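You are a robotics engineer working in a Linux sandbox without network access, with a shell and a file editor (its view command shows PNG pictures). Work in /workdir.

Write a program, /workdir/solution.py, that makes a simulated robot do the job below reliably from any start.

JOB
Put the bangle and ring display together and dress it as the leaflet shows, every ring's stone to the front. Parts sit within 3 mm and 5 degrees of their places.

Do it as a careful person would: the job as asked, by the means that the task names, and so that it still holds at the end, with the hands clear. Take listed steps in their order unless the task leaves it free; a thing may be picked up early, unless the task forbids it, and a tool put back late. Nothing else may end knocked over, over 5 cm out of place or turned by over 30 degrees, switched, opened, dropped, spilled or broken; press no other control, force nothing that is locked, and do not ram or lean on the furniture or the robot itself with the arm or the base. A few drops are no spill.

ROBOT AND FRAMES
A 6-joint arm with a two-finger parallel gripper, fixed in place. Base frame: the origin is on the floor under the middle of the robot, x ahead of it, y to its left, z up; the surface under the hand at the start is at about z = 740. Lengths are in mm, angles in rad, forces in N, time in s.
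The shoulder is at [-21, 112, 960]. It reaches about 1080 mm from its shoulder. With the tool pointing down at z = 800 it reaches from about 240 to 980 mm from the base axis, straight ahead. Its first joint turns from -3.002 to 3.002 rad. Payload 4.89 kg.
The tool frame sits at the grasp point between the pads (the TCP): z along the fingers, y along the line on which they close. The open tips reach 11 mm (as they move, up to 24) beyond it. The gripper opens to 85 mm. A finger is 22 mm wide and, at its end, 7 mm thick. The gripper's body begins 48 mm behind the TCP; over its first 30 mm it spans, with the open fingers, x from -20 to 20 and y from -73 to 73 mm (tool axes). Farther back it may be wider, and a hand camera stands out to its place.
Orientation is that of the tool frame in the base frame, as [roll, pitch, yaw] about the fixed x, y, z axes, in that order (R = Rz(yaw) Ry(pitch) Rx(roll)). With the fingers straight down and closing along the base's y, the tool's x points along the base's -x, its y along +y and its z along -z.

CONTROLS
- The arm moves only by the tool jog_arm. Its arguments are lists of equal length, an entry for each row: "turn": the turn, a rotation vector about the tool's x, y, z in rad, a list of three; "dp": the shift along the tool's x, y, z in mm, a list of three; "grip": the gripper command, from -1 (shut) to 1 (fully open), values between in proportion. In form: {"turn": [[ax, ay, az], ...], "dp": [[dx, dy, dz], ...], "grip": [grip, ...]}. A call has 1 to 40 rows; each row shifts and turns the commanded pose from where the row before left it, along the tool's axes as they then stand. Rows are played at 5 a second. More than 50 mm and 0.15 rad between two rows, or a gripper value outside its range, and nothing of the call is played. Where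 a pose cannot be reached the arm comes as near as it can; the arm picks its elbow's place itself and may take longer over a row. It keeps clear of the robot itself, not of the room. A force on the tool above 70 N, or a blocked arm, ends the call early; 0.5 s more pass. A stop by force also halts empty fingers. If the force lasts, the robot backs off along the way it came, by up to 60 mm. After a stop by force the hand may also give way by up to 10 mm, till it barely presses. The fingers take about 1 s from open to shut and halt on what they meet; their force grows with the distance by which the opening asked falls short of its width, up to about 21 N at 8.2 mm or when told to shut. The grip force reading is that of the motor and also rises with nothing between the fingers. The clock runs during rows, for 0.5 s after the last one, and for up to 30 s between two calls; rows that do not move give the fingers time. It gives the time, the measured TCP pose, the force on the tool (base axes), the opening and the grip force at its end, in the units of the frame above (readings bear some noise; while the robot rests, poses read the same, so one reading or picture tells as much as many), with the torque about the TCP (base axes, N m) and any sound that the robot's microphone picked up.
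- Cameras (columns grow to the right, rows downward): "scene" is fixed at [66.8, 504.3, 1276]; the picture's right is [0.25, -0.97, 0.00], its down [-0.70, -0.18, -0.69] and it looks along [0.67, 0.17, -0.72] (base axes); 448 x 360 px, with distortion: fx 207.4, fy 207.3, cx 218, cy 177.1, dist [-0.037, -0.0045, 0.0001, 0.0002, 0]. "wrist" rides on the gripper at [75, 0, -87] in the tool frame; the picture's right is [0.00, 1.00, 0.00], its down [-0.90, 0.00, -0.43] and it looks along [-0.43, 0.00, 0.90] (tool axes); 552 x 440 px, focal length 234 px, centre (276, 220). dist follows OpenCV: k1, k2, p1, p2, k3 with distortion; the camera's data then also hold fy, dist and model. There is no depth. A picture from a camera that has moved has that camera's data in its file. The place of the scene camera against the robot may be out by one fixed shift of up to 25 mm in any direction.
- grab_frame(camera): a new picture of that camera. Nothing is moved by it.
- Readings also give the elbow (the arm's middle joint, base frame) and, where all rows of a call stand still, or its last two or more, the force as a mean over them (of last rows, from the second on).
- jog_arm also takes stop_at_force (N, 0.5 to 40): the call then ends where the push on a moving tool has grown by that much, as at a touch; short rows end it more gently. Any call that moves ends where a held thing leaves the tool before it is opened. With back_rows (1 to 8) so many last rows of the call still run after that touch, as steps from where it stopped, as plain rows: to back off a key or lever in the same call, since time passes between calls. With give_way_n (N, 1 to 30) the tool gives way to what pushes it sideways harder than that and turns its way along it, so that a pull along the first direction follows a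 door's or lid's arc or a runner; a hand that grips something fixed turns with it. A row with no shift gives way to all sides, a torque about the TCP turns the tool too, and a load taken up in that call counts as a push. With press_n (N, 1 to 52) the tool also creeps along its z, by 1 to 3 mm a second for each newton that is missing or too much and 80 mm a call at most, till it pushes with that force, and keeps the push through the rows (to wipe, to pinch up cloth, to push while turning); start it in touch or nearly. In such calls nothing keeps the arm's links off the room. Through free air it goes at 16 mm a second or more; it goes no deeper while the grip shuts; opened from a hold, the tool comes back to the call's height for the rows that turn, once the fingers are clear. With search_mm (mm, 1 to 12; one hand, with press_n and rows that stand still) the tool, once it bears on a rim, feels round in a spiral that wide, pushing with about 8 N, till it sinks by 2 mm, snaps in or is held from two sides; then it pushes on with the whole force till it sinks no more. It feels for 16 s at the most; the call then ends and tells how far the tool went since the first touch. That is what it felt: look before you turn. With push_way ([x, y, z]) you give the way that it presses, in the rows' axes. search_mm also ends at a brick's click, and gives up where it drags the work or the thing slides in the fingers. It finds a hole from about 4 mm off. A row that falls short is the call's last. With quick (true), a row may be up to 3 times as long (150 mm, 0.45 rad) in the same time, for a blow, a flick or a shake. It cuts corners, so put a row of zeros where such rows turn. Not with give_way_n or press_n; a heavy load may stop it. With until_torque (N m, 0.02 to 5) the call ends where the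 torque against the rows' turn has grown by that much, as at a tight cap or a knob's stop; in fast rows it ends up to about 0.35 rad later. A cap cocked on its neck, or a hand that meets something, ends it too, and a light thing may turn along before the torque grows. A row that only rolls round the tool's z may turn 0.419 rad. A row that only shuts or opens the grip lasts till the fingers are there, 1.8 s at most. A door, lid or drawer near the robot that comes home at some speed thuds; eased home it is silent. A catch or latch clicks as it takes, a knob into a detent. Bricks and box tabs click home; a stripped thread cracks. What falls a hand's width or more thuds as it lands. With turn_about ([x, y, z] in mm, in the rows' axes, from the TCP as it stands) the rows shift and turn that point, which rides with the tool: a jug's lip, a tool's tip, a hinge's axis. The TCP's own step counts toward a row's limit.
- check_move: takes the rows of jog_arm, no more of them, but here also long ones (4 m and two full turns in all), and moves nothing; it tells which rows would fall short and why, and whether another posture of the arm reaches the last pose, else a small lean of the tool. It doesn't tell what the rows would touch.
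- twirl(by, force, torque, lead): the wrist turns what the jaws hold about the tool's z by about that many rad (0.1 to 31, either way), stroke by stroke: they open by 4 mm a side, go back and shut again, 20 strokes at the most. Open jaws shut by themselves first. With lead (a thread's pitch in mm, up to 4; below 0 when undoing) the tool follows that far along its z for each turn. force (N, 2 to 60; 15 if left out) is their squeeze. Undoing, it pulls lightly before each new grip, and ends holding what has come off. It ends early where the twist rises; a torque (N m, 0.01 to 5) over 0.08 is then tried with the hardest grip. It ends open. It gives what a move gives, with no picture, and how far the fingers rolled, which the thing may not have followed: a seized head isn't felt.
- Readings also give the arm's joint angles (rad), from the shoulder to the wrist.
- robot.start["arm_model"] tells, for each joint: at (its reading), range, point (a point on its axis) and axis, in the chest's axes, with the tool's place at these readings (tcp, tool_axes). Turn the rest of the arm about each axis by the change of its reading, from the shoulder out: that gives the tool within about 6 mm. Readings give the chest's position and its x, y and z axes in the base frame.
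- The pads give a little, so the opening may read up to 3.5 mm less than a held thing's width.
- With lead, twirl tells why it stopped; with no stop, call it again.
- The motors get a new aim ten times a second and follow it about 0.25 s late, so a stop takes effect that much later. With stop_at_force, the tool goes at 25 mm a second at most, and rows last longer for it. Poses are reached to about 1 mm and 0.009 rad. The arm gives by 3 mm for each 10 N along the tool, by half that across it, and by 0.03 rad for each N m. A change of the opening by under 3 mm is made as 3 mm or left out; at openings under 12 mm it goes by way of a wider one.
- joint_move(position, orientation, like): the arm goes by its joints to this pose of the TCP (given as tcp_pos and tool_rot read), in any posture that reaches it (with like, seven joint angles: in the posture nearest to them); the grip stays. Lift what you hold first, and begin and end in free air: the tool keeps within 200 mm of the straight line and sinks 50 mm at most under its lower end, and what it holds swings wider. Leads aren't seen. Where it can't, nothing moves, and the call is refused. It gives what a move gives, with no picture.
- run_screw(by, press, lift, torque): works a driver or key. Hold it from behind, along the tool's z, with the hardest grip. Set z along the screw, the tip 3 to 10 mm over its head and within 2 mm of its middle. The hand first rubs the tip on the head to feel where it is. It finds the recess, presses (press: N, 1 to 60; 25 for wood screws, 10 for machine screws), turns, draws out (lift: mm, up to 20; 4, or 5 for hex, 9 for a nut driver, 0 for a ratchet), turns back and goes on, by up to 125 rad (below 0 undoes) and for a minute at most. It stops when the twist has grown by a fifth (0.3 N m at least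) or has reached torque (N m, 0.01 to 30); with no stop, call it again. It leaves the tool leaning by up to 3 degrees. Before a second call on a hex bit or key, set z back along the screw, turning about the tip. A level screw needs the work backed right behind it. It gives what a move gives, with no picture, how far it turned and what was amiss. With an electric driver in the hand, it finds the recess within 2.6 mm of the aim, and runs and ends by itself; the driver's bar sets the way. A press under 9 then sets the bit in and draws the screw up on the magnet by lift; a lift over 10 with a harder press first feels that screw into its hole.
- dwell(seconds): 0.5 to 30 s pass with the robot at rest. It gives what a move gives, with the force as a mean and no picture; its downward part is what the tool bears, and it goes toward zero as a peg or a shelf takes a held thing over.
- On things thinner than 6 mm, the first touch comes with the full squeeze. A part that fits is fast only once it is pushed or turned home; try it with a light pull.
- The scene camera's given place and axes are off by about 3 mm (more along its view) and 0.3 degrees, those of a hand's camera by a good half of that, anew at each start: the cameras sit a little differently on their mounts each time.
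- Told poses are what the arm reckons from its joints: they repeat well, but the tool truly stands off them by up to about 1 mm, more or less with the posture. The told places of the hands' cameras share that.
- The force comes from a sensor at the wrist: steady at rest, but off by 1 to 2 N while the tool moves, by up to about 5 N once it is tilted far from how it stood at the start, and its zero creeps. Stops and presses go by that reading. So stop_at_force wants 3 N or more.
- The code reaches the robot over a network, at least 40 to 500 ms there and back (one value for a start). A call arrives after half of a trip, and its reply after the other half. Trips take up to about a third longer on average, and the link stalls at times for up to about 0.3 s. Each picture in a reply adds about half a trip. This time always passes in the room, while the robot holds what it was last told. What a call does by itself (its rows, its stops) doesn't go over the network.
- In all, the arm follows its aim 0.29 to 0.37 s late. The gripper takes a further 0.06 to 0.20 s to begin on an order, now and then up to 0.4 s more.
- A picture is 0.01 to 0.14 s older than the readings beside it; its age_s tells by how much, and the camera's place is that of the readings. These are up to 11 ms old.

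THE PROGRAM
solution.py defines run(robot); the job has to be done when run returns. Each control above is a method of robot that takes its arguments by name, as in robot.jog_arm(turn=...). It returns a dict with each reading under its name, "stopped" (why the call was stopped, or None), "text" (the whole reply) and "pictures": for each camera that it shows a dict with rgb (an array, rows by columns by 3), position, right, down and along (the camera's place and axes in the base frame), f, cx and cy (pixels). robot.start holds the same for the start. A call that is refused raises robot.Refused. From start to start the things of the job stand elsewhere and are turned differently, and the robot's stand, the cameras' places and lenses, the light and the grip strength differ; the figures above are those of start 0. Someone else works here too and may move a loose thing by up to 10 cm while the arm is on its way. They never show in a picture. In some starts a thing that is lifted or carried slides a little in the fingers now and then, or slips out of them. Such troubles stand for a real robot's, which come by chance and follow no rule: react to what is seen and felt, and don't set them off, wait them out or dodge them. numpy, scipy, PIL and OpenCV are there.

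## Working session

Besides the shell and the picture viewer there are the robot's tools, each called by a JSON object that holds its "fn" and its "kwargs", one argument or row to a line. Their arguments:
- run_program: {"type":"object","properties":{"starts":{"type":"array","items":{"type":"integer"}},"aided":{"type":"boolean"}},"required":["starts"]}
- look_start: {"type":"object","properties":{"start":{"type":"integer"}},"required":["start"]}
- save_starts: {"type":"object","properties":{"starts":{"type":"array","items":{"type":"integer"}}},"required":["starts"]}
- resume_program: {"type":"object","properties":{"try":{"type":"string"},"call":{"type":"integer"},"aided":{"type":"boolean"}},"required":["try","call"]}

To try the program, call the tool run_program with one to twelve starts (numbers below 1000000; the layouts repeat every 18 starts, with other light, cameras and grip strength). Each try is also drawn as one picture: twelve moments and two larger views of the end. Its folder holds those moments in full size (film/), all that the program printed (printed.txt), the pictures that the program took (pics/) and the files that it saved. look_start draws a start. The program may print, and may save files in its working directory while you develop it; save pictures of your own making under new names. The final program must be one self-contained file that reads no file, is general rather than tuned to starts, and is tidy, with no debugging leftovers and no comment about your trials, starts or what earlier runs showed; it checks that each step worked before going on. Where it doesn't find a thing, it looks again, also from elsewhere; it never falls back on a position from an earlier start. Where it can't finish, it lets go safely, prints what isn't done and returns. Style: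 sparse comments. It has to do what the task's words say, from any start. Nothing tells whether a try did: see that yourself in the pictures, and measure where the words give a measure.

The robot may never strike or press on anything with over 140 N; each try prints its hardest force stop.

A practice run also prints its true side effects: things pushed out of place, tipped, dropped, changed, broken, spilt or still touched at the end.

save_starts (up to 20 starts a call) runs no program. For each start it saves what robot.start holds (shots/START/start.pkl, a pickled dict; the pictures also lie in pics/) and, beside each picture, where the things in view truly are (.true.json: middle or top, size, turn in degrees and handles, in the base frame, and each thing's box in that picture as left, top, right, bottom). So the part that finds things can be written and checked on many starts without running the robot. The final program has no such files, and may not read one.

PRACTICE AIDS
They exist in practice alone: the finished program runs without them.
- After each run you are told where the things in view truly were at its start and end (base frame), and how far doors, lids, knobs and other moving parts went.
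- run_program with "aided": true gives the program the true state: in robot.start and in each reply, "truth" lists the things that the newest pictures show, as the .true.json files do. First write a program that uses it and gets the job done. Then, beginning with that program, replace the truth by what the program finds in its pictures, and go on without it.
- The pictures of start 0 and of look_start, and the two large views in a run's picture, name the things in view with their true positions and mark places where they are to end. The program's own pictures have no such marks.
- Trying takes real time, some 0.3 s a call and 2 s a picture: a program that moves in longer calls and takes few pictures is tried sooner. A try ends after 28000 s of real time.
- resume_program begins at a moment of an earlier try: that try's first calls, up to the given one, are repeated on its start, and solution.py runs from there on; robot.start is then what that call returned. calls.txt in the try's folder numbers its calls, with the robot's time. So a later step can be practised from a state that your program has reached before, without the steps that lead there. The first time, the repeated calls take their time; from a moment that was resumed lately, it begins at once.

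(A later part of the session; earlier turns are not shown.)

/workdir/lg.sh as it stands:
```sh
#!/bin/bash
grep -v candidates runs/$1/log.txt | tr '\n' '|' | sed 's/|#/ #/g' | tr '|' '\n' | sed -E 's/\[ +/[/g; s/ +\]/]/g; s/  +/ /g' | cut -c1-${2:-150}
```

View /workdir/start0/pics/000_scene.png

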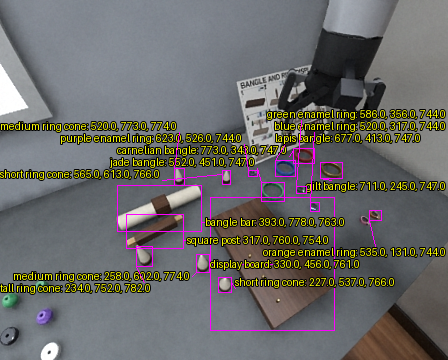

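```bash
cd /workdir && ls runs | tail -12; ./lg.sh 013_start13 | head -230; nproc
```

```text
007_start7
008_start0
009_start1
010_start1
011_start1
011_start2
012_start3
012_start5
013_start0
013_start13
014_start0
015_start0
#3 #5 #7 #9 #11 #13 #15 #17
calibrate [-0.06 0.33 -0.01 0.06 1.48 2.48 0.1 0.02 0.09] [1.26 -0.83 0.56] #19 #21 #23 #25 #27 #29 #31
 sight orange ring 0.32 [-5.2 -1.58 0.] [0. 0. 91.86] #33
 sight orange ring 0.26 [-1.8 -4.61 0.] [0. 0. -6.65] #35
 sight orange ring 0.32 [-3.95 3.2 0.] [0. 0. -12.39] #37
 sight blue ring 0.84 [2.25 0.15 0.] [0. 0. -0.19] #39
 sight purple ring 0.42 [2.42 1.62 0.] [0. 0. 119.82] #41
 sight purple ring 0.79 [0.47 -0.41 0.] [0. 0. -0.18] #43
 sight green ring 0.43 [-1.11 2.25 0.] [0. 0. 33.68] #45
 sight green ring 0.33 [-4.54 1.43 0.] [0. 0. 133.66] #47
 sight green ring 0.77 [1.18 -0.78 0.] [0. 0. -1.1] #49
 sight pink ring 0.35 [3.12 1.44 0.] [0. 0. 58.79] #51
 sight pink ring 0.84 [1.76 -0.18 0.] [0. 0. 2.82]
pick post move 20.9 tilt 9 9 #55
 sight post 0.62 [0.12 0.15 0.] [-0. 0. 0.06] #57
 sight post 0.63 [0.23 -0.37 0.] [0. -0. -0.16]
 at [0.71 -0.24 0.81] [0.5 0.9 0.8] #62
 hold post w 28.0 [0.87 0.88] [0.41 0.24 0.3] [0. 1.22 -0.] #64
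 hold post w 28.0 [0.86 0.87] [0.54 0.08 0.39] [0. 0.4 -0.]
pick post fit 21.9 tilt 25 65 #70
 sight post 0.63 [-0.97 -0.51 0.] [-0. -0. 0.06] #72
 sight post 0.6 [1.29 1.11 0.] [-0. -0. -0.3]
 at [0.32 0.49 0.34] [0.2 0.2 -0.1] #77
 hold post w 28.0 [0.32 0.34 0.24] [0.21 0.03 0.16] [-0. -1.32 0.] #79
 hold post w 28.0 [0.18 0.17 0.26] [0.45 0.15 0.33] [0. -1.21 -0.]
 align 0.0 [0. 0. 0.] [0.] #82 #84
 stand [0.91 0.91 0.06] [(([0.24, 0.15]), ([-0.27])), (([0.27, 0.16]), ([-0.26])), (([-138.1 , -324.13]), ([-36.84]))] #86
 hold post w 28.0 [0.2 0.2 0.25] [-0.12 0.29 -0.08] [0. -1.36 -0.]
 align 0.0 [0. 0. 0.] [0.] #89 #91
 stand [0.88 0.89 0.05] [(([0.16, -0.16]), ([0.01])), (([0.19, -0.16]), ([0.01])), (([-135.32, -323.46]), ([-37.85]))] #93
 hold post w 28.0 [0.18 0.18 0.26] [0.41 0.28 0.3] [-0. -0.92 0.]
 align 0.0 [0. -0. 0.] [0.]
 push 6 [-0.13 0.51 0.47] [1. 3.3 0.3]
 push 25 [0. 0. -0.33] [1. 3.4 0.2] #100
 align 0.93 [-0.12 1.62 0.] [0.38]
 sight post 0.67 [1.94 -0.93 -2.95] [0.19 0.77 0.48]
 MISS post [-0.64 2.05 -2.95] 0.9
 TRUE post [-0.48 0.17 0.] 179.8 0
pick post fit 23.6 tilt 44 45 #103
 sight post 0.44 [0.28 -0.09 2.13] [0.14 -0.46 -0.11] #105
 sight post 0.94 [0.15 -0.29 -0.] [-0.26 -0.26 0.03]
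 at [0.31 0.39 -0.1] [-2. -0.2 -2.2] #110
 hold post w 28.0 [0.48 0.48 0.88] [15.35 0.16 14.6] [0. 0.21 -0.] #112
 hold post w 28.0 [0.22 0.22 0.9] [-13.3 -0.17 -15.6] [-0. -2.02 -0.]
 align 0.59 [-0.59 0.56 0.] [0.17] #114
 hold post w 28.0 [0.77 0.77] [-0.57 -0.02 -0.42] [0. 0.92 0.]
 align 0.47 [-1.09 0.46 0.] [0.17] #117 #119
 stand [0.93 0.93 0.04] [(([-0.1 , -0.05]), ([-0.23])), (([-0.1 , -0.09]), ([-0.22])), (([-26.48, -28.02]), ([-0.4]))] #121
 hold post w 28.0 [0.64 0.62] [0.14 0.21 0.11] [-0. 0.1 0.]
 align 0.45 [-0.9 0.76 0.] [0.22]
 push 6 [-0.31 0.07 20.86] [-1.6 0.2 -1.8]
 search stopped in row 2: it sank and bears again, or is held from two sides; the commanded pose is now the measured one [1.79 -0.93 -1.44] [-1.7 -0.3
 push 25 [0.2 0. -1.44] [-2.3 -0.1 -2.2] #129
 align 0.92 [0.91 1.51 0.] [0.5]
 sight post 0.73 [0.51 -1.63 -2.86] [0.73 0.5 -0.43]
 MISS post [0.84 1.49 -2.86] 1.0
 TRUE post [-0.81 0.19 0.] -180.0 0
pick bar move 20.6 tilt 33 33 #132
 sight bar 0.61 [0.87 -0.35 0.] [0. 0. -0.56] #134
 sight bar 0.63 [0. -0.06 0.] [0. 0. 0.02]
 at [-0.17 0.67 0.34] [0.3 2.2 0.8] #139
 hold bar w 44.0 [0.64 0.64] [0.6 0.11 0.18] [0. -3.09 0.] #141
 hold bar w 44.0 [0.72 0.72] [-0.01 -0.6 -0.] [-0. 0.53 -0.]
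pick bar fit 20.2 tilt 28 28 #147
 sight bar 0.75 [-0.18 0.79 0.] [0. 0. 0.16] #149
 sight bar 0.71 [-0.06 0.11 0.] [0. 0. 0.05]
 at [-0.25 -0.13 -0.16] [1.3 1.1 1.4] #154
 hold bar w 46.1 [0.59 0.7] [-0.35 0.03 1.65] [-0. 0.71 -0.] #156
 hold bar w 46.1 [0.73 0.7] [1. 0.16 0.77] [0. 0.8 -0.]
 align 0.83 [-1.02 -0.02 0.] [0.18]
 push 6 [0.22 0.75 -1.83] [-0.5 -1.1 -0.3]
 push 25 [0.3 0.1 -2.13] [-2.3 -3.4 22.3] #163
 align 0.94 [-0.97 1.52 0.] [0.52]
 sight bar 0.69 [2.67 -0.64 -3.09] [-1.39 -0.6 -0.25]
 MISS bar [-1.35 2.39 -3.09] 1.5
 TRUE bar [-1.54 -0.49 0.] -179.0 0
pick bar fit 21.3 tilt 2 0 #166
 sight bar 0.75 [-2.86 2.14 1.44] [0.68 1.04 0.78]
pick bar fit 23.4 tilt 1 0 #170
 sight bar 0.82 [-0.27 -0.26 -0.09] [0.12 0.41 0.07] #172
 sight bar 0.8 [0.4 0.41 -0.36] [-0.21 -0.02 -0.11]
 at [-0.6 0.59 -0.39] [0. 0.7 0.5] #177
 hold bar w 46.1 [0.51 0.51 0.51] [-0.34 0.7 -0.27] [0. -0.19 0.] #179
 hold bar w 46.1 [0.53 0.52 0.64] [-0.13 -0.06 -0.1] [0. -0.11 0.]
 align 0.86 [-1.37 0.53 0.] [0.3]
 push 6 [-0.14 0.73 -1.65] [-0.4 1.1 0.7]
 push 25 [1.1 0.5 -1.75] [-1.4 -0.6 20.5] #186
 align 0.94 [-0.94 1.71 0.] [0.58]
 sight bar 0.7 [2.33 -0.91 -3.24] [-1.41 -0.4 -0.92]
 MISS bar [-0.92 2.33 -3.24] 1.7
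 TRUE bar [-0.81 0.19 0.] -180.0 0
pick bar fit 21.2 tilt 1 0 #189
 sight bar 0.78 [-2.76 2.02 2.1] [0.81 0.57 0.95]
pick bar fit 23.6 tilt 1 0 #193
 sight bar 0.8 [-0.06 0. -0.27] [-0.07 0.3 -0.02] #195
 sight bar 0.8 [0.46 0.21 -0.44] [-0.06 0.2 -0.04]
 at [0.26 0.1 -0.22] [-0.2 0.4 0.2] #200
 hold bar w 46.1 [0.8 0.7] [-0.07 0.17 -0.05] [0. -0.12 -0.] #202
 hold bar w 46.1 [0.74 0.71] [0.23 0.1 0.19] [-0. 0.84 0.]
 align 0.9 [-1.16 0.31 0.] [0.3]
 push 6 [0.15 0.24 -0.58] [-0.6 0.4 -1.3]
 push 25 [0.5 0.7 -0.88] [-1.5 -1. 20.7] #209
 align 0.95 [-0.61 1.33 0.] [0.55]
 sight bar 0.64 [2.38 -0.55 -2.89] [-1. -0.28 -0.32]
 MISS bar [-1.23 2.11 -2.89] 1.1
 TRUE bar [-1.54 -0.49 0.] -180.0 0
pick gilt bangle hang 23.3 tilt 45 45 #212
 sight gilt bangle 0.75 [0.62 -0.93 0.] [0. 0. 0.] #214
 sight gilt bangle 0.67 [0.09 -0.5 0.] [0. 0. 0.]
 at [-0.27 -0.16 -0.01] [0.1 2.4 -0.3] #219
 hold gilt bangle w 75.5 [0.64 0.64] [1.14 0.66 0.95] [-0.88 -2.1 -0.85] #221
 hold gilt bangle w 75.5 [0.91 0.87] [0.8 -0.42 0.65] [1.16 -0.34 1.26]
 align 0.77 [1.16 0.99 0.] [0.52] #223
 hold gilt bangle w 75.5 [0.89 0.86] [0.12 0.22 0.1] [-0.34 -1.27 -0.38]
 align 0.57 [0.62 0.57 0.] [0.54]
 hung None [-0.14 0.24 -1.] [-0.4 2.8 0.2]
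pick gilt bangle fit 24.0 tilt 15 15 #230
 sight gilt bangle 0.86 [-0.01 -0.42 -0.32] [1.07 -0.98 -0.66] #232
 sight gilt bangle 0.81 [0.34 -0.12 -0.31] [0.09 -0.08 -0.07]
 at [0.22 -0.49 0.37] [0.5 1.3 1.] #237
 hold gilt bangle w 76.5 [0.81 0.81] [0.44 0.56 0.36] [0. -0.46 0.46] #240
 hold gilt bangle w 76.5 [0.82 0.83] [-0.1 -0.29 -0.08] [0. 0.21 -0.42]
 align 0.44 [-2.5 -0.29 0.] [0.41] #243 #245
 stand [0.68 0.68 0.02] [(([0.18, -0.33]), ([0.29])), (([0.17, -0.29]), ([0.28])), (([-16.06, 14.71]), ([0.26]))] #247
 hold gilt bangle w 76.5 [0.79 0.8] [-0.17 -0.03 -0.14] [0. 0.17 -0.03]
 align 0.46 [-2.55 -0.5 0.] [0.17] #249
 hold gilt bangle w 76.5 [0.77 0.78] [0.3 0.24 0.25] [0. -0.4 0.44]
 align 0.25 [0.36 1.34 0.] [0.1]
 hung stopped in row 6: the force on the tool changed by as much as was asked; the commanded pose now lies on the row's line, as far along as the tool
 align 0.64 [-0.36 1.98 0.] [0.2]
 sight gilt bangle 0.82 [0.52 -0.37 0.01] [0.17 -0.17 0.8]
 MISS gilt bangle [0.96 -0.82 1.21] 0.5
 TRUE gilt bangle [-0.48 -0.86 0.5] -90.3 90
pick gilt bangle fit 23.6 tilt 45 15 #258
 sight gilt bangle 0.83 [-1.03 0.31 -0.85] [-0.64 0.62 -1.57] #260
 sight gilt bangle 0.85 [0.08 0.53 -0.34] [-0.02 0.03 0.71]
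 at [-0.22 0.25 0.39] [-1.8 -0.6 -2.5] #265
 hold gilt bangle w 76.0 [0.82 0.81] [0.1 0.33 0.08] [-0. -0.16 -0.14] #267
 hold gilt bangle w 76.0 [0.79 0.79] [-0.14 0.02 -0.12] [-0. -0.02 0.13]
 align 0.59 [-0.32 1.72 0.] [0.03]
 hung None [-0.41 -0.23 0.05] [-0.4 0.4 0.] #273
 align 0.68 [0.44 2.6 0.] [0.37]
 sight gilt bangle 0.76 [-0.73 -1.03 0.07] [-0.41 0.38 -0.38]
 MISS gilt bangle [0.65 -1.38 0.13] 0.5
 TRUE gilt bangle [-1.9 -0.8 0.5] -90.3 90
pick red bangle hang 23.2 tilt 45 45 #276
 sight red bangle 0.83 [0.22 -0.61 0.] [0. 0. 0.] #278
 sight red bangle 0.71 [0.1 0.4 0.] [0. 0. -0.]
 at [-0.46 -0.08 -0.05] [0.4 1.9 -0.9] #283
 hold red bangle w 76.5 [0.67 0.64] [1.64 0.32 1.36] [-0.97 -5.52 -0.88] #286
 hold red bangle w 76.5 [0.6 0.67] [0.58 0.38 0.46] [0.97 0.61 1.17]
 align 0.75 [-0.04 1.32 0.] [0.2] #288
 hold red bangle w 76.5 [0.47 0.62] [1.18 0.23 -4.4] [1.09 0.69 1.31]
 align 0.65 [-0.12 1.03 0.] [0.22]
 hung None [-0.14 -0.02 -0.61] [0.4 2.1 0.3]
pick red bangle fit 24.0 tilt 15 15 #295
 sight red bangle 0.85 [4.66 6.24 0.39] [-0.4 0.35 2.12]
pick red bangle fit 24.0 tilt 15 15 #299
 sight red bangle 0.82 [-0.28 -0.08 0.25] [-0. 0.01 0.14] #301
 sight red bangle 0.77 [0.19 -0.17 0.17] [0.12 -0.1 -0.14]
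 at [-0.26 0.09 -0.19] [-0.1 1.2 0.8] #306
 hold red bangle w 74.9 [0.59 0.62] [0.12 0.63 0.1] [0. -0.46 0.15] #308
 hold red bangle w 74.9 [0.56 0.54] [0.01 0.1 0.] [0. -0.02 -0.09]
 align 0.67 [-1.03 1.11 0.] [0.02]
 hung None [0.08 0.18 -0.19] [0.5 0.3 2.5] #314
 align 0.65 [-0.61 1.35 0.] [0.17]
 sight red bangle 0.86 [1.29 0.2 0.04] [-0.04 0.04 0.05]
 MISS red bangle [-1.34 -0.77 -0.15] 0.2
 TRUE red bangle [-2.33 -0.83 -0.5] -90.3 90
pick green bangle hang 23.5 tilt 45 45 #317
 sight green bangle 0.71 [0.43 -0.59 0.] [0. 0. 0.] #319
 sight green bangle 0.64 [-0.09 0.15 0.] [0. 0. 0.]
 at [0.2 -0.12 0.46] [1.8 2.3 1.4] #324
 hold green bangle w 76.0 [0.76 0.78] [2.33 0.41 1.95] [-0.76 -7.66 -0.67] #326
 hold green bangle w 76.0 [0.64 0.69] [-0.51 0.48 -0.41] [1.09 3.27 1.42]
 align 0.77 [-0.05 1.6 0.] [0.15] #328
 hold green bangle w 76.0 [0.46 0.59] [1.82 0.16 -4.07] [0.21 0.57 0.26]
 align 0.63 [0.02 1.28 0.] [0.29]
 hung None [-0.2 -0.52 -1.56] [-0.2 2.5 0.5]
pick green bangle fit 24.0 tilt 15 15 #335
 sight green bangle 0.87 [4.14 4.77 -0.02] [1.15 -1.03 1.33]
pick green bangle fit 23.9 tilt 15 15 #339
 sight green bangle 0.86 [-0.15 -0.2 -0.02] [-0.12 0.09 0.33] #341
 sight green bangle 0.86 [0.26 0.13 -0.43] [0.25 -0.21 0.03]
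 at [-0.11 -0.2 0.36] [0.6 1.3 1.4] #346
 hold green bangle w 76.0 [0.61 0.66] [-0.07 0.11 -0.06] [0. -0.77 0.43] #349
 hold green bangle w 76.0 [0.77 0.81] [0.17 0.28 0.15] [-0. 0.77 -0.15]
 align 0.47 [-2.85 -0.51 0.] [0.18] #352 #354
 stand [0.74 0.74 0.03] [(([-0.21, -0.12]), ([0.11])), (([-0.22, -0.12]), ([0.11])), (([-13.5 , 12.09]), ([-0.06]))] #356
 hold green bangle w 76.0 [0.77 0.81] [-0.36 0.24 -0.3] [-0. 0.01 -0.07]
 align 0.53 [-2.38 -0.14 0.] [0.08] #358
 hold green bangle w 76.0 [0.66 0.66] [0.22 -0.12 0.18] [0. -0.48 0.11]
 align 0.26 [-0.8 1.34 0.] [0.51]
 hung None [0.15 -0.04 -0.08] [0.4 1.9 2.2] #364
 align 0.6 [0.29 2.65 0.] [0.21]
 sight green bangle 0.72 [-0.11 -1.12 -0.02] [-0.47 0.42 0.95]
 MISS green bangle [2.8 -0.77 -0.32] 1.0
 TRUE green bangle [1.35 -0.39 -1.5] -91.4 89
pick green bangle fit 23.6 tilt 45 15 #367
 sight green bangle 0.81 [-0.99 0.17 -0.92] [-0.99 0.89 -2.46] #369
 sight green bangle 0.86 [-0.04 0.41 -0.19] [0.08 -0.03 0.92]
 at [0.07 -0.62 0.04] [-1.8 0. -2.6] #374
 hold green bangle w 76.0 [0.55 0.62] [0.57 0.69 0.48] [0. -0.22 0.28] #376
 hold green bangle w 76.0 [0.66 0.72] [0.28 0.51 0.23] [0.01 0.95 -1.61]
 align 0.64 [-0.36 1.42 0.] [-0.09]
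 hung None [0.27 0.68 -0.22] [-1.4 0.1 -0.1] #382
 align 0.7 [0.89 2.95 0.] [0.28]
 sight green bangle 0.88 [-0.11 -0.92 -0.06] [-1.08 1. -1.37]
 MISS green bangle [-0.71 -0.94 -0.28] 2.1
 TRUE green bangle [-3.63 -0.9 -1.5] -106.4 89
pick blue bangle hang 23.5 tilt 45 45 #385
 sight blue bangle 0.75 [1.14 -0.39 0.] [0. 0. -0.] #387
 sight blue bangle 0.63 [-0.38 0.07 0.] [0. 0. -0.]
 at [0.49 -0.38 -0.1] [1.7 2.5 1.7] #392
 hold blue bangle w 76.8 [0.77 0.78] [2.61 0.18 2.17] [-0.31 -7.06 -0.27] #394
 hold blue bangle w 76.8 [0.62 0.69] [-0.18 0.42 -0.15] [0.46 2.16 0.58]
 align 0.72 [0.07 1.68 0.] [0.13] #396
 hold blue bangle w 76.8 [0.46 0.65] [0.94 0.05 -3.72] [0.46 0.68 0.56]
 align 0.6 [-0.1 1.54 0.] [0.14]
 hung None [-0.32 0.39 -0.63] [-0.8 1.9 1.2]
pick blue bangle fit 24.0 tilt 15 15 #403
 sight blue bangle 0.8 [5.3 5.7 0.35] [-0.81 0.73 0.53]
pick blue bangle fit 24.0 tilt 15 15 #407
 sight blue bangle 0.79 [0.05 0.08 0.23] [0.04 -0.04 -0.03] #409
 sight blue bangle 0.85 [0.06 -0.3 0.44] [0.13 -0.12 -0.04]
 at [-0.01 -0.34 -0.08] [0. 0.9 0.4] #414
 hold blue bangle w 74.4 [0.62 0.64] [0.32 0.43 0.26] [0. -0.57 0.04] #416
 hold blue bangle w 74.4 [0.63 0.62] [-0.06 0.55 -0.04] [0. 0.61 -0.3]
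 align 0.42 [-1.26 0.89 0.] [-0.09]
 hung None [-0.04 -0.17 -0.45] [-0.1 1.1 2.6] #422
2
```

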